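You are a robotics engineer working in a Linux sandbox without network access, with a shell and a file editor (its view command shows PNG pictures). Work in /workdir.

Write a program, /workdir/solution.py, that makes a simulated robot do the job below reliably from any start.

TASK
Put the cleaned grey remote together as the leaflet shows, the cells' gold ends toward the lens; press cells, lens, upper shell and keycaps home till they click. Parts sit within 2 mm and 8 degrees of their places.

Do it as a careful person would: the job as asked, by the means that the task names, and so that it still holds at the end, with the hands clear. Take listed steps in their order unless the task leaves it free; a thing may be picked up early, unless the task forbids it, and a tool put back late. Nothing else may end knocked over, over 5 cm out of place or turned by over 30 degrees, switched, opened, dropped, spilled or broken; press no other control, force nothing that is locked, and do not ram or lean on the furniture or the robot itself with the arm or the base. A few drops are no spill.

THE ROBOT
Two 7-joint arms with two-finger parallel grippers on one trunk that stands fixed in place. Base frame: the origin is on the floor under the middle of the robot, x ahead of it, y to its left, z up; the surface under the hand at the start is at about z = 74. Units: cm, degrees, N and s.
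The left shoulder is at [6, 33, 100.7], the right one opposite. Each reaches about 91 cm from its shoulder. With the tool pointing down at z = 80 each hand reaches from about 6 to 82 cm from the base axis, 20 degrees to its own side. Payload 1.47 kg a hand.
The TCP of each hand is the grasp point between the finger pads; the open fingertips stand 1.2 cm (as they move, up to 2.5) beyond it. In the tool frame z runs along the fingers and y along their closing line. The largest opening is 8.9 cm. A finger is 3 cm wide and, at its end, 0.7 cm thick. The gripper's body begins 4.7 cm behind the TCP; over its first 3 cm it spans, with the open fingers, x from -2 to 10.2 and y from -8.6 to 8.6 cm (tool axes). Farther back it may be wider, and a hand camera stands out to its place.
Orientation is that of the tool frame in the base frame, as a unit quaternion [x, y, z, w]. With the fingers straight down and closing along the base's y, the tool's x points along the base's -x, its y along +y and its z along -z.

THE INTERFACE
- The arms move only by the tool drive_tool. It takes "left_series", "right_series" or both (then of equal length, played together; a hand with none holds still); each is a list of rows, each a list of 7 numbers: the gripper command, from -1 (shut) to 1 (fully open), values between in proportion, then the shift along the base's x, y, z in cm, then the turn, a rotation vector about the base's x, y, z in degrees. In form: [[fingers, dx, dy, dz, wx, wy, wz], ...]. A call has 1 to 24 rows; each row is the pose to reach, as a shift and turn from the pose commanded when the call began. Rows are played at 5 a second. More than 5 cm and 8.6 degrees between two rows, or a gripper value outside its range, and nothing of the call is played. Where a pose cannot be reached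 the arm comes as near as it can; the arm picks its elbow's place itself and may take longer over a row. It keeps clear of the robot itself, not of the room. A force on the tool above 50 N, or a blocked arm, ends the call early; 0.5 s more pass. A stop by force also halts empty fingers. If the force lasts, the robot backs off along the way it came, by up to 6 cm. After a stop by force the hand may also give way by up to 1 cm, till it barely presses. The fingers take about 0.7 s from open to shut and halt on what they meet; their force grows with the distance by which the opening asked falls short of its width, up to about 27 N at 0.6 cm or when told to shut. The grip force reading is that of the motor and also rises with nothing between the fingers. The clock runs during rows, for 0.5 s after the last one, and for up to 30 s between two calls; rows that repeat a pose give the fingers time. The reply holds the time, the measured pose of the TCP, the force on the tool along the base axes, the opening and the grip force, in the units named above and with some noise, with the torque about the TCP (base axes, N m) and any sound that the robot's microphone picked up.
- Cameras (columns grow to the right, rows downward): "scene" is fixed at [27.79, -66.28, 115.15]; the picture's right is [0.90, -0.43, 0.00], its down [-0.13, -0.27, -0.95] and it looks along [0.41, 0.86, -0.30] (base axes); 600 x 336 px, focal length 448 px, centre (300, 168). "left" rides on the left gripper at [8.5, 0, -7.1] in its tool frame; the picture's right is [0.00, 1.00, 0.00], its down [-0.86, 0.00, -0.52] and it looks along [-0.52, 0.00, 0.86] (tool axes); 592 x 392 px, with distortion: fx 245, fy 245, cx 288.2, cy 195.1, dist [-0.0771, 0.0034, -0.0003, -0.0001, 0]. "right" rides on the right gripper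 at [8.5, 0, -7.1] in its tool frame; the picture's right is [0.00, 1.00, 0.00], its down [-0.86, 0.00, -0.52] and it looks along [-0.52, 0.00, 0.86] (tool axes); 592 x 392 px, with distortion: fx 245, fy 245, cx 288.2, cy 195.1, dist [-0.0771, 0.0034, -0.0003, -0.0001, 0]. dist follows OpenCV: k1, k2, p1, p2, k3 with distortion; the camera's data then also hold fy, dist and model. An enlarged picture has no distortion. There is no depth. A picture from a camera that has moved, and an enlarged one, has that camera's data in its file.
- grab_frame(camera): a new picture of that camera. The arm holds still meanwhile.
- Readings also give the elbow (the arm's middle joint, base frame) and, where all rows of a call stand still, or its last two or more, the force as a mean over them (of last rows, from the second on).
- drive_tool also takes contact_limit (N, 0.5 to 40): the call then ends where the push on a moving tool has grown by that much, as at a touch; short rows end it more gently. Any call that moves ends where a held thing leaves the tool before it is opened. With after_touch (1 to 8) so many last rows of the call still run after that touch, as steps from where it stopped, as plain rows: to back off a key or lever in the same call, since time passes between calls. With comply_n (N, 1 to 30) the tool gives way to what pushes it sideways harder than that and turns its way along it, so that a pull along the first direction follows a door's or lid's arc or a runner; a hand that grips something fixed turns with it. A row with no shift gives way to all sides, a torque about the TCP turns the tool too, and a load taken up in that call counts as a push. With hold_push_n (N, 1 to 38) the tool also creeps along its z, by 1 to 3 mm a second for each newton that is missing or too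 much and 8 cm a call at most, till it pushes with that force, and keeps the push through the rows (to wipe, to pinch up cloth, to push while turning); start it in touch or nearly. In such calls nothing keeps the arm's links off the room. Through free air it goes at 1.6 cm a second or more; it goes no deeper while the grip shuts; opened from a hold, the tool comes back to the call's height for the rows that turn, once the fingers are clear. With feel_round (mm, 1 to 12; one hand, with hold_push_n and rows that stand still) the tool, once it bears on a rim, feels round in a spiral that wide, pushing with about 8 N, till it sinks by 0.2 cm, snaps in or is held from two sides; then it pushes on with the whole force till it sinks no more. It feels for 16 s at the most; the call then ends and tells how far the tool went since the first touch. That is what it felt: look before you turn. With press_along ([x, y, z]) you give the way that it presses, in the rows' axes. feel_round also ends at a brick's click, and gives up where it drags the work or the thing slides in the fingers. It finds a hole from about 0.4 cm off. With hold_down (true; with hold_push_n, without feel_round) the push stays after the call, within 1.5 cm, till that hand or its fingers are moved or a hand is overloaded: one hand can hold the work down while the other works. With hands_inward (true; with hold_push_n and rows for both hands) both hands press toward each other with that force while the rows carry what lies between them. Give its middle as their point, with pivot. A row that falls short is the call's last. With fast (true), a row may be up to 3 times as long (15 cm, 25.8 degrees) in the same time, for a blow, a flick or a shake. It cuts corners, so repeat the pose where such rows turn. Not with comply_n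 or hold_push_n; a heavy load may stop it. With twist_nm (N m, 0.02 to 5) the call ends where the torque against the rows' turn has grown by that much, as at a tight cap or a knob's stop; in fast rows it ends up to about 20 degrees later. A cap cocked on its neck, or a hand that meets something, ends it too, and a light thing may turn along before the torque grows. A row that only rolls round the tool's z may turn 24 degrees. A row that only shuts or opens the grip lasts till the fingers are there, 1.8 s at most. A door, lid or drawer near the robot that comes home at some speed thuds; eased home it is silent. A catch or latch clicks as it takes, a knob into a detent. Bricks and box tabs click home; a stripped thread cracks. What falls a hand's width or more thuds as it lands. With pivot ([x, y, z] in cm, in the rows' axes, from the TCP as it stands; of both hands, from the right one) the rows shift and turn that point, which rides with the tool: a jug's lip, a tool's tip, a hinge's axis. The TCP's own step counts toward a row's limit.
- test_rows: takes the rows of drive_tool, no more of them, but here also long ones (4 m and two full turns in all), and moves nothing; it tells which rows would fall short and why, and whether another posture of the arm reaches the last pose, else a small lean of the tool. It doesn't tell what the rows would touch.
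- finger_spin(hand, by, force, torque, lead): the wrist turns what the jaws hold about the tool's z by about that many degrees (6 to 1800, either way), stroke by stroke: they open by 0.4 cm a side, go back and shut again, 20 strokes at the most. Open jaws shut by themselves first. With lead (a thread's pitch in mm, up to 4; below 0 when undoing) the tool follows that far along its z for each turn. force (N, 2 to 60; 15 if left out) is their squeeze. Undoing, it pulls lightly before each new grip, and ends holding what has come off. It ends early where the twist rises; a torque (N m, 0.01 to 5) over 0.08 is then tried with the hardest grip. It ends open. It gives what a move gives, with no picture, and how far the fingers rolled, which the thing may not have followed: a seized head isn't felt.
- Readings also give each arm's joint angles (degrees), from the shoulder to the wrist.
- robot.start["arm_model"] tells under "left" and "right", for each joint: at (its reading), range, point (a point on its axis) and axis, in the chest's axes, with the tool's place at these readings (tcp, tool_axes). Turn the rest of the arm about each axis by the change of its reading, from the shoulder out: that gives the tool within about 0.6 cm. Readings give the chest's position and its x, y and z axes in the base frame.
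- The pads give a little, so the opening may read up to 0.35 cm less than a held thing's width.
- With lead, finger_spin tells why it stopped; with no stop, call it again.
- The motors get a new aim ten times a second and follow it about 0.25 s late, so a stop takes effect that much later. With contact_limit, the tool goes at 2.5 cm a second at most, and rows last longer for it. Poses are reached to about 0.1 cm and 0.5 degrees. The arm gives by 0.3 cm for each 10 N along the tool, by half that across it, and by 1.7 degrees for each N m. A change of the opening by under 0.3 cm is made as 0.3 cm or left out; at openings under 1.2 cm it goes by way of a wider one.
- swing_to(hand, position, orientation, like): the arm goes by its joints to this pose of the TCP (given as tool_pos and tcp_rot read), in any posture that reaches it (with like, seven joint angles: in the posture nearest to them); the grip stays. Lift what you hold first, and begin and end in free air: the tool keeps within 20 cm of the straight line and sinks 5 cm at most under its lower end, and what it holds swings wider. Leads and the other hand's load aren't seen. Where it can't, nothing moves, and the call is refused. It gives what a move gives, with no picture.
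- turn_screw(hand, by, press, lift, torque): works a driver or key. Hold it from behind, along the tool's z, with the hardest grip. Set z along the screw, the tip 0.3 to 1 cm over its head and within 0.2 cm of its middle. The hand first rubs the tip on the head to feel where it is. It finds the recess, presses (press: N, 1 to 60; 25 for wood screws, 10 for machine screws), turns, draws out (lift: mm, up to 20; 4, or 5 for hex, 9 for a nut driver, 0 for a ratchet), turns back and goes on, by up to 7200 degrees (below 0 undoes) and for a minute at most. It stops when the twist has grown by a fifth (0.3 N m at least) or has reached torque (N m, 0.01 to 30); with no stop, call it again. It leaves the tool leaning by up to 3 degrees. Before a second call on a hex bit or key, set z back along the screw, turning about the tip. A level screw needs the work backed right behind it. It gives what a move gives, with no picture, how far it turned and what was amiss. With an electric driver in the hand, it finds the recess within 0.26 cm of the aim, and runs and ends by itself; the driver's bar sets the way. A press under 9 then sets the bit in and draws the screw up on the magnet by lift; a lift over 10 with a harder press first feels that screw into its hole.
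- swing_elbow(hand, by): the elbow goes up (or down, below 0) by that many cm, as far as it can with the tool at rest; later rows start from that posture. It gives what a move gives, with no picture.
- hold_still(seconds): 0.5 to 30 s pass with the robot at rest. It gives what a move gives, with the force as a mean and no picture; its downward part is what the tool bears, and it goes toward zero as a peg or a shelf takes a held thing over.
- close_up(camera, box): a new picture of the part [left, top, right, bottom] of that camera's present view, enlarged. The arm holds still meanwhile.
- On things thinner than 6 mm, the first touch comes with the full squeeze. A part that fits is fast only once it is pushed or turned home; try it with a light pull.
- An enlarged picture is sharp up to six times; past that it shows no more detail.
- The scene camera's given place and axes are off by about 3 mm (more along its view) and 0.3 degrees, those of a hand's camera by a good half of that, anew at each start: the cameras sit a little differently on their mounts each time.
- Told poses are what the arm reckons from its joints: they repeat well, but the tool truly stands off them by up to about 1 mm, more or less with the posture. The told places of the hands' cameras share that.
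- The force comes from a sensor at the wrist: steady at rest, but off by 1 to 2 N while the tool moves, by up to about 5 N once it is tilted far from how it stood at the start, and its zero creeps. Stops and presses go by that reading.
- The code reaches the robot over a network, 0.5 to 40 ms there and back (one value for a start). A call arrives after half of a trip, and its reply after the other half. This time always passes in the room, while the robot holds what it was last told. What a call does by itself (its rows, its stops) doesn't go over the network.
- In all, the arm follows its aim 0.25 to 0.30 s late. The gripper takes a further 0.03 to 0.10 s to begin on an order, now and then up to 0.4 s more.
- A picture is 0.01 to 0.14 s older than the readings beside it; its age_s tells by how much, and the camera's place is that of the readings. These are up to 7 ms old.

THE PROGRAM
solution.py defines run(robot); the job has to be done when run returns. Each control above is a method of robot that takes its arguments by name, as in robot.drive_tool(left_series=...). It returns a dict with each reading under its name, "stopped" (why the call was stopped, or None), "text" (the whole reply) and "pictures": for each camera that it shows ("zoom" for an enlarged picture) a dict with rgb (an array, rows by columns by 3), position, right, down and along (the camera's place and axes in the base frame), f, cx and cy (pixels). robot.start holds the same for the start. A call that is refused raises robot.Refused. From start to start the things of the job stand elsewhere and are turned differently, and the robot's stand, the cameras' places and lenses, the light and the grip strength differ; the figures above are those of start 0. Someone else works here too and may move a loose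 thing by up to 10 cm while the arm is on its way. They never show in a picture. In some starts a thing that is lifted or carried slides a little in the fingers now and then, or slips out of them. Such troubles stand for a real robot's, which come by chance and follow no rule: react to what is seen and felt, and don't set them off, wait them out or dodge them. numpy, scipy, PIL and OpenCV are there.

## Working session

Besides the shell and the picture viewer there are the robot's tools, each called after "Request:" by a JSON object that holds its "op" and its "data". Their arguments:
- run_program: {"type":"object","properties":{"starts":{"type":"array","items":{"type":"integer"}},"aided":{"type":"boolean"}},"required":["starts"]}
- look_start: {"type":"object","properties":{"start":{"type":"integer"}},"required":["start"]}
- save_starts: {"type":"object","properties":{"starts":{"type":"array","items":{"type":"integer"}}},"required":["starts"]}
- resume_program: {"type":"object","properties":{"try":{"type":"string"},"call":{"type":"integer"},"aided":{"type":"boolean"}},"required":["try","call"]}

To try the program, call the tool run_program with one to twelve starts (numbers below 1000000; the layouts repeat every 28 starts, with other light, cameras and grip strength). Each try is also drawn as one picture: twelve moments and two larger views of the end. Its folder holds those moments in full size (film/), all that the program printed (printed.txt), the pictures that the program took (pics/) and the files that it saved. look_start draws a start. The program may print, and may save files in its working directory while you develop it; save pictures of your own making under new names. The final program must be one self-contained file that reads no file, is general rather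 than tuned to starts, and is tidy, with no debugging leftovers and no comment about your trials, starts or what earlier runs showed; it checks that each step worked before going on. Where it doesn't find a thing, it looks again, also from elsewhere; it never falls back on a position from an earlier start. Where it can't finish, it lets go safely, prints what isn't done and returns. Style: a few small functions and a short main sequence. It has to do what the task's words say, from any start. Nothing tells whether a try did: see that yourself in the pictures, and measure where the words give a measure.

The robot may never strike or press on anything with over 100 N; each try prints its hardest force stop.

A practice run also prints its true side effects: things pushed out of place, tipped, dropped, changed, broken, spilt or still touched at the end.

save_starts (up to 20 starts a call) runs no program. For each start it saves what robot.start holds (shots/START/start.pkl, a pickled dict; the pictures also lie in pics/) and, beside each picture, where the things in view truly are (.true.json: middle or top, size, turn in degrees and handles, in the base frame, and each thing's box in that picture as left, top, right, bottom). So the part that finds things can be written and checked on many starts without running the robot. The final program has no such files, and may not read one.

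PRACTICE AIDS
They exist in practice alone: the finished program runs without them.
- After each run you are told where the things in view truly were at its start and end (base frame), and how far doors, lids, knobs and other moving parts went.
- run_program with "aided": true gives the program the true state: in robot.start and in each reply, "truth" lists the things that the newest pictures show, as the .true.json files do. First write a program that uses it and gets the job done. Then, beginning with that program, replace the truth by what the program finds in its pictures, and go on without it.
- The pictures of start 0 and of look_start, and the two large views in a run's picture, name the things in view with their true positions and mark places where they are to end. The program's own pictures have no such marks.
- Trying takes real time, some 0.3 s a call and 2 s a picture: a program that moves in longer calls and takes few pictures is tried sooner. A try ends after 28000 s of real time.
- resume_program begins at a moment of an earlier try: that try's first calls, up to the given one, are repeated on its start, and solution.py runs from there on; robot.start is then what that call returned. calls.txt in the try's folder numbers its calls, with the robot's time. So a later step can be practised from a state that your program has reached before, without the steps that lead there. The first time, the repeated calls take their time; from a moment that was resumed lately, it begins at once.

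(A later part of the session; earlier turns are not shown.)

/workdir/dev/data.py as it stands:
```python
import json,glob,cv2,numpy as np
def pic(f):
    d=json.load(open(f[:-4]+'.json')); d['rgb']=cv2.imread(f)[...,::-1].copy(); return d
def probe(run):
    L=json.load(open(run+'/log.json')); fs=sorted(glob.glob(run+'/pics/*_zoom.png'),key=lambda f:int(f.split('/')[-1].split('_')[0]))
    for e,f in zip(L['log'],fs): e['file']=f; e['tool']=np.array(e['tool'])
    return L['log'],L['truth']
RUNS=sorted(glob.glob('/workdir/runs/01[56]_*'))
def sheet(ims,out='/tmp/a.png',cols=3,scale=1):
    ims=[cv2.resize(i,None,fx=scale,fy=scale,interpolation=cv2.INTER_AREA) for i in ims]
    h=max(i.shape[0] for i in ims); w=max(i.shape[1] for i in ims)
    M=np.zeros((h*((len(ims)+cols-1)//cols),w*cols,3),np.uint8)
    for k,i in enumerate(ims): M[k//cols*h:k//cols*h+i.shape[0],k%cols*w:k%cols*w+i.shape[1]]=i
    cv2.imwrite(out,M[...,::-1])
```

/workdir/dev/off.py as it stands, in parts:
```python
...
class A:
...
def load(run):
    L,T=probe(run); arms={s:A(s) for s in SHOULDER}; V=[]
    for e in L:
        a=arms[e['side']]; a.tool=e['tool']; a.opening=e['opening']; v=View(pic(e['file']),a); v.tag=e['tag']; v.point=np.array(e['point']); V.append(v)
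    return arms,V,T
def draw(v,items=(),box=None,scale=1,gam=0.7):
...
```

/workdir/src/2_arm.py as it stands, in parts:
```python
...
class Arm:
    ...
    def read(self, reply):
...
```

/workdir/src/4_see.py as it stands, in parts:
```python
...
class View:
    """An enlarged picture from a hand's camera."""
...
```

```bash
cd /workdir; cat runs/018_start5/dev.log | cut -c1-220
```

```text
[18 17s] gauge left [-0.05  0.1  -0.05] [0.06 0.03 0.03] [187.39 202.49 212.02]
[36 30s] gauge right [ 0.01 -0.14 -0.18] [0.04 0.04 0.04] [146.05 153.19 159.23]
[36 30s] region [85.24 19.22 75.2 ] 1066 0.01
[36 30s] region [57.11 10.04 75.2 ] 130 0.0
[36 30s] region [57.14 19.9  75.2 ] 105 0.0
[36 30s] region [57.14 28.24 75.2 ] 63 0.96
[36 30s] region [57.18 36.15 75.2 ] 72 0.0
[36 30s] spots white[57.  10.1]0.0 white[57.2 19.9]0.0 green[57.1 28.2]0.0 white[57.2 36.2]0.0 black[ 65.2 -14. ]0.1 black[ 72.2 -25.6]0.2 black[55.3 13.9]0.2 black[54.  -6.7]0.3 blue[63.  2.]0.8 gold[ 74.  -24.4]0.5 gol
[40 36s] big [17.6  5.8  2.4] [56.99  9.95 74.92] q 0.67 ev 1072 878
[40 36s]    at [56.99  9.95 74.9 ] tilt 0
[44 40s] small gold [1.05 1.05 4.38] n 2 tilt 89 q 0.72 ev 176 0
[44 40s]    truth black and gold cell [73.0, -25.0, 74.5] err [-0.03 -0.14  0.21] tilt 108 89
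[44 40s] PLAN cell right cost 3.3 w 1.05 direct True [0.   0.   2.11] tilts 1 0
[47 44s] relook [0.01 0.21 0.  ] q 0.53 cover 0.75
[50 50s] descend [-0.03  0.07  0.04] [-0.1  0.4 -0.2] None
[51 51s] closed 1.04 [-0.1  0.2  0.1]
[54 56s] in hand [-0.15  0.01  0.24] [0.   0.48 0.11] q 0.55
[55 56s] remote [0.04 0.04 0.04] [ 0.01  0.01 -0.06] q 0.58
[58 61s] descend [-0.11 -0.02  0.49] [-1.3  0.3 -0.2] stopped in row 13 (right hand): the force on the tool changed by as much as was asked; the commanded pose now lies on the row's line, as far along as the tool got
[58 61s] short 0.49 rest 0.04
[61 64s] in hand [-0.01  0.02  0.07] [ 0.01 -0.16  0.13] q 0.54
[62 64s] remote [0.05 0.02 0.04] [ 0.01  0.01 -0.19] q 0.60
[68 72s] descend [-0.07  0.06  0.52] [-0.9  0.5  0.4] stopped in row 13 (right hand): the force on the tool changed by as much as was asked; the commanded pose now lies on the row's line, as far along as the tool got
[68 72s] short 0.52 rest 0.45
[78 85s] descend [0.1  0.06 0.34] [-0.2 -0.2  0.6] stopped in row 16 (right hand): the force on the tool changed by as much as was asked; the commanded pose now lies on the row's line, as far along as the tool got
[83 89s]    heard snap
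[83 89s] pressed True [ 0.05 -0.02 -0.17] [1.3 0.  8. ] 1.25
[88 94s] small gold [1.05 1.05 4.38] n 2 tilt 90 q 0.73 ev 186 0
[88 94s]    truth black and gold cell [66.0, -13.8, 75.4] err [-0.07 -0.21 -0.21] tilt 0 90
[88 94s] PLAN cell right cost 12.1 w 4.38 direct False [0.   0.   2.35] tilts 0 15
[91 100s] relook [ 0.08  0.04 -0.01] q 0.55 cover 2.66
[94 106s] descend [ 0.06 -0.   -0.07] [-0.2  0.   0.3] None
[95 108s] closed 4.45 [0.1 0.  0.5]
[103 121s] descend [-0.02 -0.   -0.12] [-0.2  0.1  0.1] stopped in row 19 (right hand): the force on the tool changed by as much as was asked; the commanded pose now lies on the row's line, as far along as the tool got
[109 126s] small gold [1.05 1.05 4.38] n 2 tilt 90 q 0.71 ev 187 0
[109 126s]    truth black and gold cell [40.2, -14.9, 74.5] err [-0.03 -0.08  0.03] tilt 8 90
[109 126s] PLAN cell right cost 4.0 w 1.05 direct True [0.   0.   2.19] tilts 0 0
[112 132s] relook [ 0.02  0.04 -0.01] q 0.66 cover 1.18
[115 138s] descend [ 0.03  0.06 -0.03] [-0.4  0.1  0.3] None
[116 139s] closed 1.04 [-0.2  0.1  0.6]
[119 143s] in hand [-0.24 -0.    0.18] [ 0.   -0.76 -0.01] q 0.43
[120 143s] remote [0.05 0.03 0.15] [0.01 0.01 0.08] q 0.53
[123 148s] descend [0.04 0.02 0.49] [-0.5 -0.2  0.7] stopped in row 13 (right hand): the force on the tool changed by as much as was asked; the commanded pose now lies on the row's line, as far along as the tool got
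[123 148s] short 0.49 rest 0
[126 150s] in hand [-0.13  0.03  0.16] [-0.   -1.16 -0.03] q 0.46
[127 150s] remote [0.04 0.05 0.11] [0.01 0.01 0.1 ] q 0.53
[130 156s] descend [0.04 0.02 0.33] [-0.4 -0.4  1. ] stopped in row 15 (right hand): the force on the tool changed by as much as was asked; the commanded pose now lies on the row's line, as far along as the tool got
[130 156s] short 0.33 rest 0
[133 159s] in hand [-0.06  0.03  0.06] [-0.02 -0.32  0.2 ] q 0.53
[134 159s] remote [0.05 0.02 0.11] [0.01 0.01 0.07] q 0.52
[140 168s] descend [0.04 0.01 0.26] [-0.4  0.3  0.9] stopped in row 16 (right hand): the force on the tool changed by as much as was asked; the commanded pose now lies on the row's line, as far along as the tool got
[140 168s] short 0.26 rest 0
[147 177s] descend [-0.   -0.01  0.55] [-0.9  0.4  0.5] stopped in row 14 (right hand): the force on the tool changed by as much as was asked; the commanded pose now lies on the row's line, as far along as the tool got
[159 187s] pressed False [-0.02  0.34  0.43] [-7.9 -2.9 36.6] 3.0
[160 189s] !!! cell: it does not click home
[187 212s] region [85.4  19.28 75.2 ] 1077 0.01
[187 212s] region [57.08 10.09 75.2 ] 130 0.0
[187 212s] region [57.21 19.89 75.2 ] 105 0.0
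[187 212s] region [57.16 28.18 75.2 ] 64 0.97
[187 212s] region [57.06 36.15 75.2 ] 72 0.0
[187 212s] spots white[57.2 19.9]0.0 green[57.1 28.2]0.0 white[57.  36.2]0.0 black[54. 10.]1.1 black[58.   8.1]0.8 black[53.9 -6.7]0.3 black[51.1  9.5]1.7 blue[63.   2.1]0.9 gold[56.   8.9]0.8 green[66.5 -2.7]0.9 green[9
[191 217s] small gold [1.05 1.05 4.38] n 2 tilt 68 q 0.37 ev 31 -34
[193 220s] small gold [1.05 1.05 4.38] n 3 tilt 76 q 0.71 ev 261 0
[193 220s]    truth black and gold cell [54.4, 8.9, 76.2] err [-0.09  0.02 -0.08] tilt 13 76
[197 226s] small black [1.6 1.6 1.3] n 2 tilt 166 q 0.27 ev -8 -15
[199 229s] small black [1.6 1.6 1.3] n 3 tilt 13 q 0.24 ev -31 -33
[203 234s] small black [1.6 1.6 1.3] n 2 tilt 25 q 0.22 ev -36 -37
[205 237s] small black [1.6 1.6 1.3] n 3 tilt 46 q 0.21 ev -53 -59
[211 244s] small black [1.6 1.6 1.3] n 2 tilt 103 q 0.25 ev -35 -42
[213 248s] small black [1.6 1.6 1.3] n 3 tilt 87 q 0.22 ev -55 -63
[217 254s] small white [1.6 1.6 1.3] n 2 tilt 57 q 0.19 ev -30 -33
[219 258s] small white [1.6 1.6 1.3] n 3 tilt 31 q 0.26 ev -17 -26
[219 258s] !!! cell: there is no room to take hold
[224 265s] small gold [1.05 1.05 4.38] n 2 tilt 63 q 0.35 ev 20 -31
[226 269s] small gold [1.05 1.05 4.38] n 3 tilt 87 q 0.51 ev 130 0
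[228 273s] small gold [1.05 1.05 4.38] n 4 tilt 88 q 0.50 ev 166 0
[230 277s] small gold [1.05 1.05 4.38] n 5 tilt 87 q 0.47 ev 170 0
[230 277s]    truth black and gold cell [54.4, 8.9, 76.2] err [-0.17 -0.33  0.3 ] tilt 13 87
[230 277s] PLAN cell left cost 5.3 w 1.05 direct True [-1.2   0.    2.49] tilts 16 8
[233 282s] relook [ 0.09 -0.05  0.  ] q 0.25 cover 0.97
[233 282s] !!! cell: it no longer lies where it was
[238 287s] small gold [1.05 1.05 4.38] n 2 tilt 84 q 0.53 ev 97 0
[240 291s] small gold [1.05 1.05 4.38] n 3 tilt 90 q 0.35 ev 32 0
[266 314s] region [85.5  19.25 75.2 ] 1085 0.01
[266 314s] region [57.01 10.11 75.2 ] 129 0.0
[266 314s] region [57.15 19.91 75.2 ] 105 0.0
[266 314s] region [57.13 28.27 75.2 ] 64 0.96
[266 314s] region [57.12 36.17 75.2 ] 73 0.0
[266 314s] spots white[57.1 20. ]0.0 green[57.2 28.2]0.0 white[57.1 36.2]0.0 black[54.9 10. ]1.0 black[53.9 -6.6]0.3 black[53.3  8.7]0.4 black[51.2  9.4]2.1 blue[63.  2.]0.8 gold[55.9  8.9]0.9 green[66.5 -2.6]0.9 green[9
[272 321s] small gold [1.05 1.05 4.38] n 2 tilt 75 q 0.67 ev 153 0
[272 321s]    truth black and gold cell [54.4, 8.9, 76.2] err [-0.06  0.02 -0.04] tilt 13 75
[278 328s] small black [1.6 1.6 1.3] n 2 tilt 128 q 0.22 ev -34 -37
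[282 334s] small black [1.6 1.6 1.3] n 3 tilt 66 q 0.29 ev -3 -19
[286 341s] small black [1.6 1.6 1.3] n 2 tilt 160 q 0.18 ev -43 -46
[288 345s] small black [1.6 1.6 1.3] n 3 tilt 74 q 0.27 ev -27 -35
[292 350s] small white [1.6 1.6 1.3] n 2 tilt 157 q 0.21 ev -32 -35
[294 354s] small white [1.6 1.6 1.3] n 3 tilt 90 q 0.22 ev -52 -56
[294 354s] !!! cell: there is no room to take hold
[299 362s] small gold [1.05 1.05 4.38] n 2 tilt 82 q 0.53 ev 94 94
[301 364s] small gold [1.05 1.05 4.38] n 3 tilt 82 q 0.59 ev 174 22
[301 364s]    truth black and gold cell [54.4, 8.9, 76.2] err [-0.11 -0.11  0.11] tilt 13 82
[301 364s] PLAN cell right cost 5.5 w 1.05 direct True [-1.    0.    2.49] tilts 15 8
[304 368s] relook [ 0.06  0.07 -0.  ] q 0.73 cover 0.06
[307 374s] descend [-0.08  0.08 -0.  ] [-0.8  0.3  0.4] None
[308 376s] closed 1.04 [-0.4  0.3  0.7]
[311 378s] in hand [-0.05  0.01  0.05] [-0.03 -0.52 -0.27] q 0.36
[312 378s] remote [ 0.09 -0.02  0.07] [-0.04  0.02 -0.07] q 0.54
[315 383s] descend [-0.04  0.02  0.71] [-0.2 -0.1  0.8] stopped in row 11 (right hand): the force on the tool changed by as much as was asked; the commanded pose now lies on the row's line, as far along as the tool got
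[315 383s] short 0.71 rest 0.01
[318 386s] in hand [-0.03 -0.01  0.06] [-0.03  0.98 -0.28] q 0.33
[319 386s] remote [0.12 0.01 0.12] [-0.01  0.01  0.06] q 0.55
[322 391s] descend [0.   0.03 0.65] [-0.2  0.3  0.6] stopped in row 12 (right hand): the force on the tool changed by as much as was asked; the commanded pose now lies on the row's line, as far along as the tool got
[322 391s] short 0.65 rest 0
[325 393s] in hand [0.   0.02 0.06] [0.06 1.17 0.37] q 0.45
[326 393s] remote [0.13 0.01 0.08] [-0.    0.01  0.08] q 0.53
[329 399s] descend [-0.03  0.02  0.51] [-0.6  0.5  0.2] stopped in row 12 (right hand): the force on the tool changed by as much as was asked; the commanded pose now lies on the row's line, as far along as the tool got
[329 399s] short 0.51 rest 0
[332 401s] in hand [-0.01 -0.03  0.14] [-0.06  3.52 -0.3 ] q 0.51
[333 401s] remote [0.11 0.01 0.08] [-0.04  0.01 -0.01] q 0.54
[336 406s] descend [-0.    0.04  0.69] [0.  0.5 0.7] stopped in row 11 (right hand): the force on the tool changed by as much as was asked; the commanded pose now lies on the row's line, as far along as the tool got
[336 406s] short 0.69 rest 0
[337 408s] !!! cell: it does not go into its seat
[344 419s] descend [ 0.03  0.04 -0.14] [-0.3  0.4  0.5] stopped in row 19 (right hand): the force on the tool changed by as much as was asked; the commanded pose now lies on the row's line, as far along as the tool got
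[350 424s] small gold [1.05 1.05 4.38] n 2 tilt 90 q 0.65 ev 166 0
[350 424s]    truth black and gold cell [40.1, 9.3, 74.5] err [-0.04 -0.2   0.02] tilt 6 90
[350 424s] PLAN cell right cost 4.0 w 1.05 direct True [-0.6   0.    2.11] tilts 0 0
[353 428s] relook [ 0.02 -0.02 -0.  ] q 0.59 cover 0.43
[356 434s] descend [-0.03  0.03 -0.02] [-0.1  0.3  0.5] None
[357 435s] closed 1.04 [0.1 0.4 0.3]
[360 438s] in hand [0.03 0.03 0.04] [-0.01  1.35  0.01] q 0.53
[361 438s] remote [ 0.14 -0.01  0.13] [-0.    0.01  0.1 ] q 0.54
[364 443s] descend [ 0.05 -0.03  0.71] [-0.2  0.3  0.9] stopped in row 11 (right hand): the force on the tool changed by as much as was asked; the commanded pose now lies on the row's line, as far along as the tool got
[364 443s] short 0.71 rest 0.17
[367 445s] in hand [-0.   -0.03  0.03] [ 0.   -0.09 -0.01] q 0.50
[368 445s] remote [0.09 0.01 0.06] [-0.02  0.01  0.01] q 0.58
[371 451s] descend [-0.05  0.04  0.59] [-0.6  0.4  0.6] stopped in row 11 (right hand): the force on the tool changed by as much as was asked; the commanded pose now lies on the row's line, as far along as the tool got
[371 451s] short 0.59 rest 0.22
[374 453s] in hand [-0.02  0.01  0.01] [ 0.   -0.05  0.1 ] q 0.52
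[375 453s] remote [0.09 0.01 0.06] [-0.02  0.01  0.02] q 0.59
[381 461s] descend [ 0.02 -0.02  0.75] [-0.7  0.1  0.9] stopped in row 10 (right hand): the force on the tool changed by as much as was asked; the commanded pose now lies on the row's line, as far along as the tool got
[381 461s] short 0.75 rest 0.69
[384 463s] in hand [-0.01 -0.   -0.01] [-0.    0.05  0.02] q 0.49
[385 463s] remote [0.11 0.04 0.08] [-0.01  0.01  0.03] q 0.59
[391 471s] descend [-0.09  0.    0.38] [-1.2  0.6 -0.4] stopped in row 13 (right hand): the force on the tool changed by as much as was asked; the commanded pose now lies on the row's line, as far along as the tool got
[391 471s] short 0.38 rest 0.2
[401 484s] descend [0.04 0.05 0.29] [-0.4  0.6  0.4] stopped in row 15 (right hand): the force on the tool changed by as much as was asked; the commanded pose now lies on the row's line, as far along as the tool got
[406 488s]    heard snap
[406 488s] pressed True [ 0.03 -0.03 -0.23] [2.  1.2 8.7] 1.25
[411 493s] small red [1.6 1.6 1.3] n 2 tilt 0 q 0.87 ev 271 174
[411 493s]    truth round red keycap [49.0, -2.5, 75.5] err [ 0.05 -0.06  0.06] tilt 0 0
[415 499s] small red [1.99 0.8  0.89] n 2 tilt 90 q 0.64 ev 156 136
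[417 505s] small red [1.99 0.8  0.89] n 3 tilt 90 q 0.60 ev 193 189
[419 510s] small red [1.99 0.8  0.89] n 4 tilt 0 q 0.65 ev 241 240
[421 516s] small red [1.99 0.8  0.89] n 5 tilt 0 q 0.65 ev 310 291
[421 516s]    truth dark red lens [54.3, -20.4, 75.3] err [ 0.   -0.01  0.04] tilt 0 0
[421 516s] PLAN lens left cost 5.6 w 1.99 direct True [ 0.   -0.    2.57] tilts 8 7
[425 527s] relook [-0.04  0.01 -0.01] q 0.66 cover 1.35
[429 535s] descend [-0.01 -0.    0.02] [0.  0.4 0.2] None
[430 536s] closed 1.99 [0.  0.3 0.3]
[433 539s] in hand [-0.09  0.    0.18] [ 0.35  1.86 -0.41] q 0.71
[434 539s] remote [0.03 0.02 0.03] [-0.   -0.01  0.12] q 0.44
[440 547s] descend [0.05 0.04 0.52] [0.2 0.4 0.8] stopped in row 13 (left hand): the force on the tool changed by as much as was asked; the commanded pose now lies on the row's line, as far along as the tool got
[440 547s] short 0.52 rest 0.47
[447 558s] descend [ 0.05 -0.02  0.03] [-0.3  0.2  0.3] stopped in row 19 (left hand): the force on the tool changed by as much as was asked; the commanded pose now lies on the row's line, as far along as the tool got
[448 559s]    heard snap
[448 559s] pressed True [-0.05 -0.02 -0.02] [-0.2 -0.4  2. ] 0.25
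[453 564s] big [15.   4.4  0.2] [57.   28.04 75.67] q 0.92 ev 440 426
[453 564s]    truth green circuit board [57.0, 28.0, 75.7] err [ 0.    0.04 -0.  ] tilt 0 0
[453 564s] PLAN circuit board left cost 2.7 w 4.4 direct True [-0.   -0.    2.04] tilts 0 0
[456 567s] relook [ 0.01 -0.05 -0.02] q 0.90 cover 1.00
[459 573s] descend [ 0.07 -0.05  0.01] [0.  0.2 0.3] None
[460 574s] closed 4.4 [0.  0.2 0.3]
[463 578s] in hand [-0.03  0.01  0.07] [-0.02  0.35  0.  ] q 0.79
[464 578s] remote [-0.08 -0.07 -0.15] [0.02 0.02 0.02] q 0.54
[471 588s] descend [0.03 0.02 0.3 ] [-0.1  0.4  0.7] stopped in row 15 (left hand): the force on the tool changed by as much as was asked; the commanded pose now lies on the row's line, as far along as the tool got
[471 588s] short 0.3 rest 0.33
[474 591s] check [0.08 0.04 0.13] [ 0.04 -0.03 -0.03] q 0.91
[478 594s] big [15.   4.4  0.3] [57.04 36.03 75.8 ] q 0.83 ev 425 401
[478 594s]    truth cream key mat [57.0, 36.0, 75.7] err [0.05 0.02 0.06] tilt 0 1
[478 594s] PLAN key mat left cost 1.4 w 4.4 direct True [-0.   -0.    1.97] tilts 1 0
[481 598s] relook [-0.03 -0.07 -0.01] q 0.90 cover 1.00
[484 604s] descend [-0.01  0.03  0.11] [-0.1  0.3  0.2] None
[485 605s] closed 4.4 [-0.1  0.4  0.4]
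[488 608s] in hand [0.01 0.01 0.09] [-0.18 -0.35 -0.02] q 0.79
[489 608s] remote [-0.04  0.06  0.04] [-0.02 -0.01 -0.02] q 0.75
[493 617s] descend [ 0.05 -0.02  0.07] [0.2 0.5 0.8] stopped in row 19 (left hand): the force on the tool changed by as much as was asked; the commanded pose now lies on the row's line, as far along as the tool got
[493 617s] short 0.07 rest 0
[496 620s] check [0.06 0.01 0.02] [ 0.16 -0.22  0.05] q 0.93
[500 623s] big [17.6  5.8  1.5] [57.02 19.84 75.68] q 0.89 ev 917 561
[500 623s]    truth upper remote shell [57.0, 19.8, 75.6] err [0.03 0.04 0.06] tilt 0 0
[500 623s] PLAN upper shell left cost -0.3 w 5.8 direct True [ 0.  -0.   1.9] tilts 0 0
[503 627s] relook [-0.01 -0.04 -0.04] q 0.86 cover 1.00
[506 633s] descend [-0.03  0.03 -0.08] [-0.1  0.2  0.3] None
[507 635s] closed 5.8 [0.  0.1 0.4]
[510 637s] in hand [ 0.03  0.   -0.09] [-0.25  0.1   0.05] q 0.89
[511 637s] remote [ 0.04 -0.05  0.  ] [-0.    0.    0.06] q 0.87
[515 645s] descend [0.01 0.01 0.13] [-0.1  0.5  0.8] stopped in row 17 (left hand): the force on the tool changed by as much as was asked; the commanded pose now lies on the row's line, as far along as the tool got
[515 645s] short 0.13 rest 0
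[524 658s] descend [-0.01  0.01  0.06] [-0.2  0.3  0.9] stopped in row 18 (left hand): the force on the tool changed by as much as was asked; the commanded pose now lies on the row's line, as far along as the tool got
[530 662s]    heard snap
[530 662s] pressed True [-0.04  0.03 -0.08] [-3.3  1.9 20.9] 1.5
[535 667s] small black [1.6 1.6 1.3] n 2 tilt 0 q 0.83 ev 243 144
[535 667s]    truth round black keycap [54.0, -6.5, 75.5] err [-0.01  0.05  0.04] tilt 0 0
[535 667s] PLAN black keycap left cost 0.1 w 1.6 direct True [-0.    0.    2.57] tilts 0 0
[538 671s] relook [-0.06 -0.19  0.01] q 0.71 cover 1.59
[541 677s] descend [-0.04  0.04 -0.06] [-0.3  0.4  0.1] None
[542 678s] closed 1.6 [-0.3  0.4  0.1]
[545 682s] in hand [ 0.09  0.03 -0.09] [ 0.13  6.77 -0.02] q 0.37
[546 682s] remote [-0.04  0.01  0.07] [ 0.02 -0.03  0.08] q 0.78
[551 690s] descend [0.08 0.   0.21] [ 0.9 -0.1  0.9] stopped in row 16 (left hand): the force on the tool changed by as much as was asked; the commanded pose now lies on the row's line, as far along as the tool got
[551 690s] short 0.21 rest 0
[558 702s] descend [ 0.02 -0.07  0.07] [-0.2  0.3  1.1] stopped in row 19 (left hand): the force on the tool changed by as much as was asked; the commanded pose now lies on the row's line, as far along as the tool got
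[563 705s]    heard snap
[563 705s] pressed True [ 0.04 -0.06 -0.1 ] [-0.1  0.  13.8] 1.25
[564 707s] PLAN red keycap left cost 0.1 w 1.6 direct True [-0.    0.    2.57] tilts 0 0
[567 710s] relook [-0.12 -0.06  0.02] q 0.80 cover 1.86
[573 719s] descend [-0.04  0.01  0.02] [-0.3  0.4  0.1] None
[574 720s] closed 1.57 [-0.2  0.2  0.3]
[577 723s] in hand [0.03 0.02 0.03] [ 0.18 -0.17  0.02] q 0.72
[578 723s] remote [-0.03  0.06  0.02] [ 0.01 -0.03  0.11] q 0.85
[581 730s] descend [ 0.03 -0.01  0.15] [-0.2  0.1  0.8] stopped in row 18 (left hand): the force on the tool changed by as much as was asked; the commanded pose now lies on the row's line, as far along as the tool got
[581 730s] short 0.15 rest 0
[588 741s] descend [0.1  0.03 0.1 ] [-0.2  0.5  1.1] stopped in row 18 (left hand): the force on the tool changed by as much as was asked; the commanded pose now lies on the row's line, as far along as the tool got
[593 745s]    heard snap
[593 745s] pressed True [ 0.07  0.01 -0.06] [-1.   0.6 14.5] 1.25
[597 752s] absent green [93.7  -7.84 75.62]
[605 760s] small green [3.57 1.47 1.34] n 2 tilt 0 q 0.78 ev 225 146
[605 760s]    truth long green keycap [66.5, -2.7, 75.5] err [-0.02 -0.03 -0.07] tilt 0 0
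[605 760s] PLAN green keycap right cost -0.0 w 1.47 direct True [0.   0.   2.57] tilts 0 0
[608 763s] relook [-0.08  0.1   0.01] q 0.56 cover 3.46
[611 769s] descend [ 0.03 -0.03 -0.09] [-0.3  0.5 -0.2] None
[612 770s] closed 1.51 [-0.5  0.3  0.2]
[615 774s] in hand [-0.01  0.02 -0.13] [0.06 0.6  0.56] q 0.53
[616 774s] remote [-0.04  0.04  0.03] [-0.   -0.02 -0.2 ] q 0.88
[619 780s] descend [ 0.02 -0.03  0.03] [-0.8  0.3  0.4] stopped in row 17 (right hand): the force on the tool changed by as much as was asked; the commanded pose now lies on the row's line, as far along as the tool got
[619 780s] short 0.03 rest 0
[627 792s] descend [-0.   -0.01  0.06] [-0.2  0.4  0.8] stopped in row 18 (right hand): the force on the tool changed by as much as was asked; the commanded pose now lies on the row's line, as far along as the tool got
[636 799s]    heard snap
[636 799s] pressed True [-0.03 -0.04 -0.1 ] [-2.6 -1.7 25.2] 2.25
[641 804s] small blue [3.57 1.47 1.34] n 2 tilt 0 q 0.76 ev 242 154
[641 804s]    truth long blue keycap [63.0, 2.0, 75.5] err [-0.06 -0.01  0.07] tilt 0 0
[641 804s] PLAN blue keycap left cost 0.7 w 1.47 direct True [0.   0.   2.57] tilts 0 0
[645 812s] relook [ 0.1  -0.02 -0.01] q 0.69 cover 3.11
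[648 818s] descend [ 0.03 -0.04  0.04] [0.  0.2 0.2] None
[649 819s] closed 1.48 [-0.1  0.1  0.3]
[654 824s] in hand [-0.05  0.    0.11] [0.09 0.23 0.16] q 0.50
[655 824s] remote [-0.02  0.01  0.01] [ 0.   -0.02 -0.02] q 0.88
[661 833s] descend [ 0.04 -0.03  0.05] [-0.2  0.2  0.9] stopped in row 18 (left hand): the force on the tool changed by as much as was asked; the commanded pose now lies on the row's line, as far along as the tool got
[661 833s] short 0.05 rest 0
[671 847s] descend [ 0.05 -0.03  0.09] [-0.2  0.2  0.8] stopped in row 18 (left hand): the force on the tool changed by as much as was asked; the commanded pose now lies on the row's line, as far along as the tool got
[678 852s]    heard snap
[678 852s] pressed True [ 0.03  0.02 -0.1 ] [-2.8  1.9 22.2] 1.75
[683 857s] small yellow [1.57 1.57 1.32] n 2 tilt 0 q 0.74 ev 176 143
[683 857s]    truth square yellow keycap [54.0, 2.0, 75.5] err [-0.01 -0.04  0.05] tilt 0 0
[683 857s] PLAN yellow keycap left cost 0.0 w 1.57 direct True [-0.    0.    2.57] tilts 0 0
[686 861s] relook [ 0.02  0.   -0.  ] q 0.62 cover 1.50
[691 869s] descend [-0.01  0.    0.03] [-0.1  0.1  0.5] None
[692 870s] closed 1.6 [-0.1  0.1  0.2]
[695 873s] in hand [-0.06 -0.02  0.11] [-0.11  0.05 -0.13] q 0.65
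[696 873s] remote [0.01 0.07 0.02] [ 0.01 -0.01  0.09] q 0.91
[702 881s] descend [ 0.01 -0.01  0.18] [-0.1  0.3  0.5] stopped in row 15 (left hand): the force on the tool changed by as much as was asked; the commanded pose now lies on the row's line, as far along as the tool got
[702 881s] short 0.18 rest 0
[709 892s] descend [ 0.02 -0.05  0.06] [0.1 0.1 1.1] stopped in row 19 (left hand): the force on the tool changed by as much as was asked; the commanded pose now lies on the row's line, as far along as the tool got
[716 898s]    heard snap
[716 898s] pressed True [-0.01 -0.05 -0.1 ] [-5.2  1.8 24. ] 1.75
[721 903s] small orange [1.57 1.57 1.32] n 2 tilt 0 q 0.73 ev 177 132
[721 903s]    truth square orange keycap [49.0, -11.0, 75.5] err [0.06 0.01 0.06] tilt 0 0
[721 903s] PLAN orange keycap left cost 0.0 w 1.57 direct True [-0.    0.    2.57] tilts 0 0
[724 908s] relook [-0.1  0.  -0. ] q 0.54 cover 2.14
[730 916s] descend [-0.02 -0.04  0.06] [0.  0.  0.4] None
[731 917s] closed 1.6 [0.1 0.1 0.4]
[734 921s] in hand [-0.07 -0.    0.36] [-0.06 -0.04 -0.01] q 0.64
[735 921s] remote [-0.04  0.07  0.01] [ 0.   -0.02  0.07] q 0.88
[741 930s] descend [ 0.01 -0.05  0.03] [0.  0.1 0.8] stopped in row 19 (left hand): the force on the tool changed by as much as was asked; the commanded pose now lies on the row's line, as far along as the tool got
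[741 930s] short 0.03 rest 0
[748 941s] descend [0.06 0.01 0.08] [0.  0.1 0.9] stopped in row 18 (left hand): the force on the tool changed by as much as was asked; the commanded pose now lies on the row's line, as far along as the tool got
[753 945s]    heard snap
[753 945s] pressed True [ 0.01  0.04 -0.09] [-2.6  0.5 16.2] 1.25
[758 949s] small white [1.6 1.6 1.3] n 2 tilt 0 q 0.85 ev 263 163
[758 949s]    truth round white keycap [58.2, -2.0, 75.5] err [ 0.06 -0.06  0.05] tilt 0 0
[758 949s] PLAN white keycap left cost 0.0 w 1.6 direct True [-0.   0.   2.5] tilts 0 0
[761 954s] relook [-0.03  0.07  0.02] q 0.81 cover 1.86
[765 961s] descend [0.03 0.03 0.02] [-0.2  0.2  0.2] None
[766 963s] closed 1.6 [-0.1  0.2  0.2]
[769 966s] in hand [ 0.09 -0.01 -0.04] [0.07 0.16 0.01] q 0.67
[770 966s] remote [0.   0.07 0.  ] [ 0.02 -0.04  0.16] q 0.91
[773 972s] descend [ 0.05 -0.01  0.15] [-0.1  0.1  0.4] stopped in row 16 (left hand): the force on the tool changed by as much as was asked; the commanded pose now lies on the row's line, as far along as the tool got
[773 972s] short 0.15 rest 0
[780 983s] descend [ 0.01 -0.01  0.1 ] [-0.1  0.4  0.9] stopped in row 18 (left hand): the force on the tool changed by as much as was asked; the commanded pose now lies on the row's line, as far along as the tool got
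[786 987s]    heard snap
[786 987s] pressed True [-0.   -0.05 -0.1 ] [-3.9  1.5 21.1] 1.5
[791 993s] small white [1.6 1.6 1.3] n 2 tilt 0 q 0.87 ev 273 179
[791 993s]    truth round white keycap [49.0, 2.0, 75.5] err [ 0.03 -0.01  0.05] tilt 0 0
[791 993s] PLAN white keycap left cost 0.0 w 1.6 direct True [-0.   0.   2.5] tilts 0 0
[794 998s] relook [-0.01  0.02  0.02] q 0.76 cover 1.87
[800 1007s] descend [ 0.02  0.   -0.  ] [-0.1  0.2  0.1] None
[801 1008s] closed 1.6 [0.  0.1 0.3]
[804 1011s] in hand [ 0.06  0.   -0.04] [-0.04 -0.17  0.01] q 0.66
[805 1011s] remote [-0.01  0.02  0.05] [ 0.01 -0.    0.14] q 0.72
[811 1020s] descend [-0.   -0.02  0.1 ] [-0.2  0.1  0.9] stopped in row 17 (left hand): the force on the tool changed by as much as was asked; the commanded pose now lies on the row's line, as far along as the tool got
[811 1020s] short 0.1 rest 0
[818 1031s] descend [ 0.01 -0.05  0.05] [0.  0.4 1.1] stopped in row 18 (left hand): the force on the tool changed by as much as was asked; the commanded pose now lies on the row's line, as far along as the tool got
[823 1035s]    heard snap
[823 1035s] pressed True [ 0.05 -0.08 -0.13] [-2.7  0.9 16.7] 1.25
[828 1039s] small white [1.6 1.6 1.3] n 2 tilt 0 q 0.83 ev 253 147
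[828 1039s]    truth round white keycap [63.1, -7.9, 75.5] err [-0.07 -0.11  0.05] tilt 0 0
[828 1039s] PLAN white keycap left cost 0.5 w 1.6 direct True [0.6 0.  2.5] tilts 0 0
[831 1044s] relook [0.12 0.14 0.02] q 0.86 cover 1.86
[837 1052s] descend [-0.03 -0.09  0.05] [-0.1  0.   0.3] None
[838 1054s] closed 1.6 [-0.1  0.2  0.2]
[841 1057s] in hand [ 0.03 -0.02 -0.03] [ 0.02  0.29 -0.02] q 0.71
[842 1057s] remote [-0.    0.05  0.  ] [ 0.01 -0.02  0.22] q 0.91
[848 1066s] descend [ 0.06 -0.04  0.14] [-0.2  0.2  0.9] stopped in row 17 (left hand): the force on the tool changed by as much as was asked; the commanded pose now lies on the row's line, as far along as the tool got
[848 1066s] short 0.14 rest 0
[856 1078s] descend [-0.02 -0.02  0.09] [-0.1  0.2  1.1] stopped in row 18 (left hand): the force on the tool changed by as much as was asked; the commanded pose now lies on the row's line, as far along as the tool got
[861 1082s]    heard snap
[861 1082s] pressed True [-0.01 -0.   -0.08] [-4.   1.5 18.7] 1.25
[866 1088s] absent white [ 40.28 -41.63  75.62]
[872 1094s] small white [1.6 1.6 1.3] n 2 tilt 0 q 0.83 ev 249 155
[872 1094s]    truth round white keycap [54.5, -11.0, 75.5] err [0.08 0.03 0.04] tilt 0 0
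[872 1094s] PLAN white keycap left cost -0.0 w 1.6 direct True [-0.   0.   2.5] tilts 0 0
[875 1098s] relook [-0.1  -0.06  0.02] q 0.84 cover 1.87
[880 1106s] descend [-0.03 -0.03 -0.06] [-0.2  0.2  0.1] None
[881 1108s] closed 1.6 [0.  0.3 0.1]
[884 1111s] in hand [ 0.04  0.02 -0.05] [0.09 0.1  0.01] q 0.66
[885 1111s] remote [-0.02  0.01  0.04] [0.01 0.   0.14] q 0.77
[888 1117s] descend [ 0.04 -0.07  0.11] [0.2 0.2 0.9] stopped in row 18 (left hand): the force on the tool changed by as much as was asked; the commanded pose now lies on the row's line, as far along as the tool got
[888 1117s] short 0.11 rest 0
[897 1130s] descend [ 0.03 -0.01  0.01] [0.2 0.1 1.1] stopped in row 19 (left hand): the force on the tool changed by as much as was asked; the commanded pose now lies on the row's line, as far along as the tool got
[901 1133s]    heard snap
[901 1133s] pressed True [-0.01 -0.03 -0.13] [-3.   0.8 15. ] 1.0
[903 1138s] !!! seated 16 calls 903 robot s 1138 real s 1229
```

View /workdir/runs/018_start5/film.png

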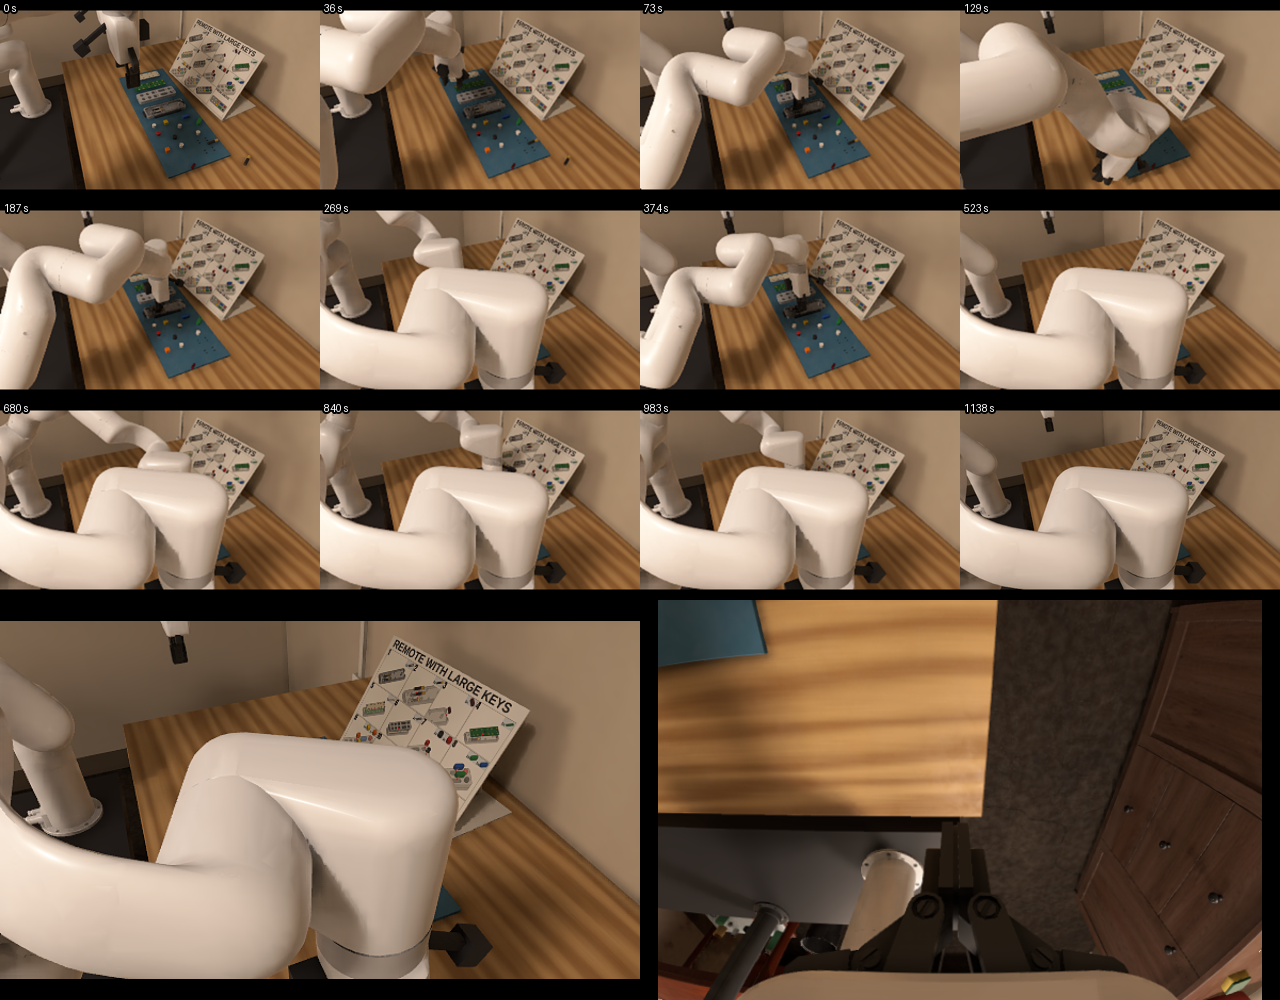

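```bash
cd /workdir; cat > ks.py <<'E'
import sys,glob,cv2,numpy as np
run=glob.glob('/workdir/runs/'+sys.argv[1]+'*')[0] if '/' not in sys.argv[1] else sys.argv[1]
cols=int(sys.argv[2]); sc=float(sys.argv[3]); ims=[]
for n in sys.argv[4:]:
    im=cv2.imread(f'{run}/k{int(n):04d}.jpg')
    for k in range(im.shape[1]//592):
        t=im[:,k*592:(k+1)*592].copy(); cv2.putText(t,n,(5,25),0,0.8,(0,255,255),2); ims.append(cv2.resize(t,None,fx=sc,fy=sc,interpolation=cv2.INTER_AREA))
h,w=ims[0].shape[:2]; M=np.zeros((h*((len(ims)+cols-1)//cols),w*cols,3),np.uint8)
for k,i in enumerate(ims): M[k//cols*h:k//cols*h+h,k%cols*w:k%cols*w+w]=i
cv2.imwrite('/tmp/a.png',M)
E
python3 ks.py 018 3 1 44 47 54 55 61 88 119 120 133
```

```text
(no output)
```

View /tmp/a.png

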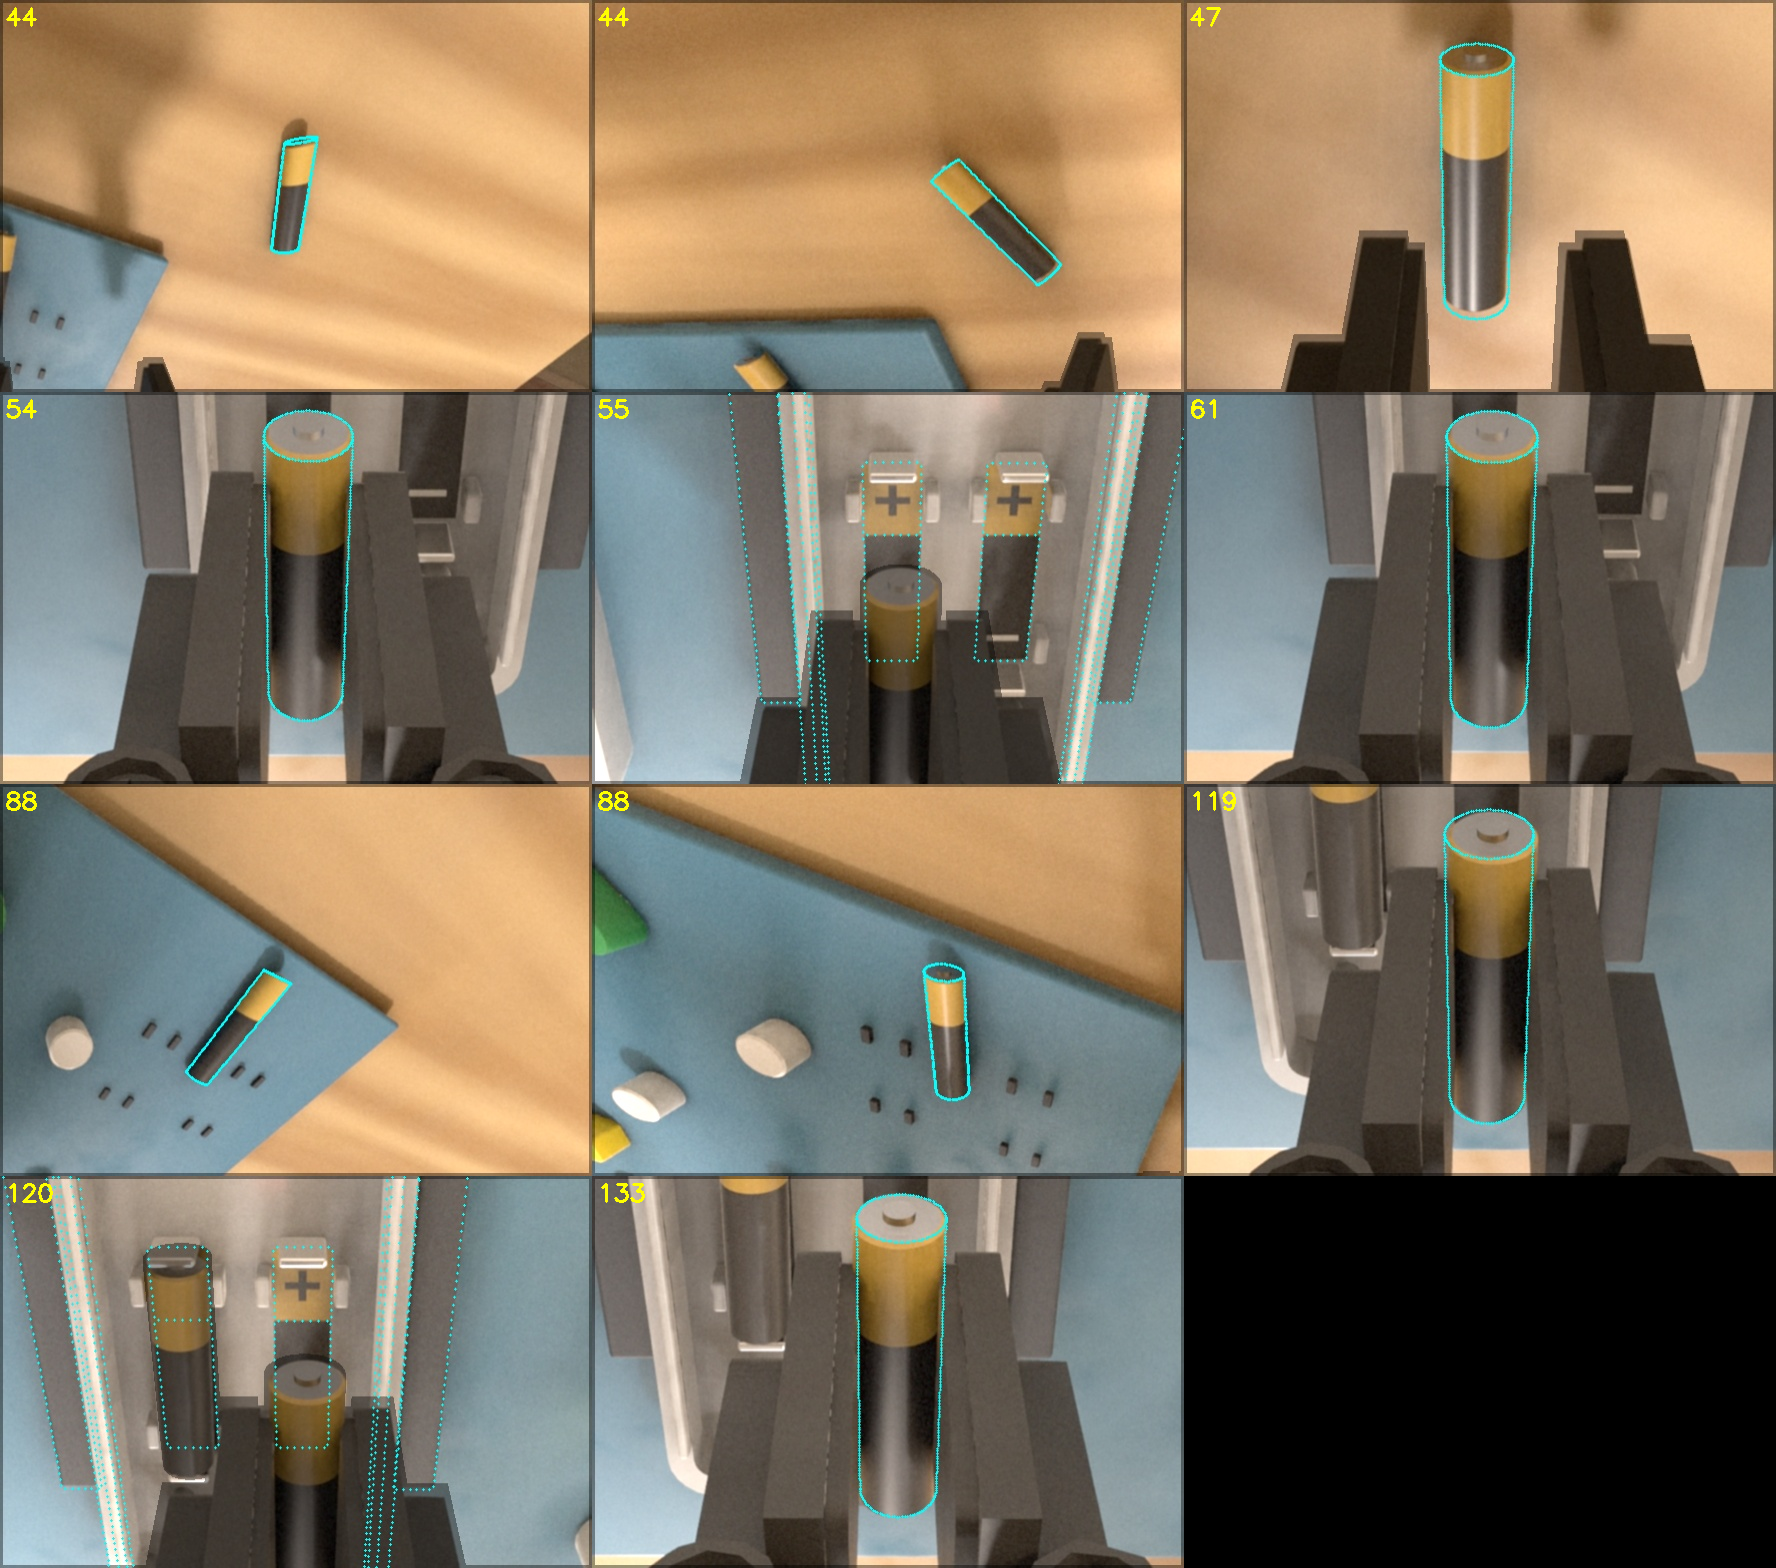

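```bash
cd /workdir; cat >> dev/off.py <<'E'
import pickle
def runviews(run):
    run=glob.glob('/workdir/runs/'+run+'*')[0]; P=pickle.load(open(run+'/pics.pkl','rb'))
    fs=sorted(glob.glob(run+'/pics/*_zoom.png'),key=lambda f:int(f.split('/')[-1].split('_')[0]))
    class L(dict):
        def __missing__(s,n):
            k=[p['n'] for p in P].index(n); p=P[k]; a=A(p['side']); a.tool=p['tool']; a.opening=p['opening']
            last=[q for q in P if q['side']==p['side']][-1]; a.mount=last['mount']; a.gain=last['gain']
            v=View(pic(fs[k]),a); v.grip=p['load']; v.truth=p['truth']; s[n]=v; return v
    V=L(); V.ns=[p['n'] for p in P]; return V
log=compare=keep=lambda *a:None
E
cat > /tmp/c1.py <<'E'
exec(open('/workdir/dev/off.py').read())
V=runviews('018'); ims=[]
for n in (47,112,353,91,360,133):
    v=V[n]; im=draw(v,[],gam=0.6,scale=2.2); ims.append(im[:,430:880])
sheet(ims,cols=6,scale=0.72)
E
python3 /tmp/c1.py
```

```text
(no output)
```

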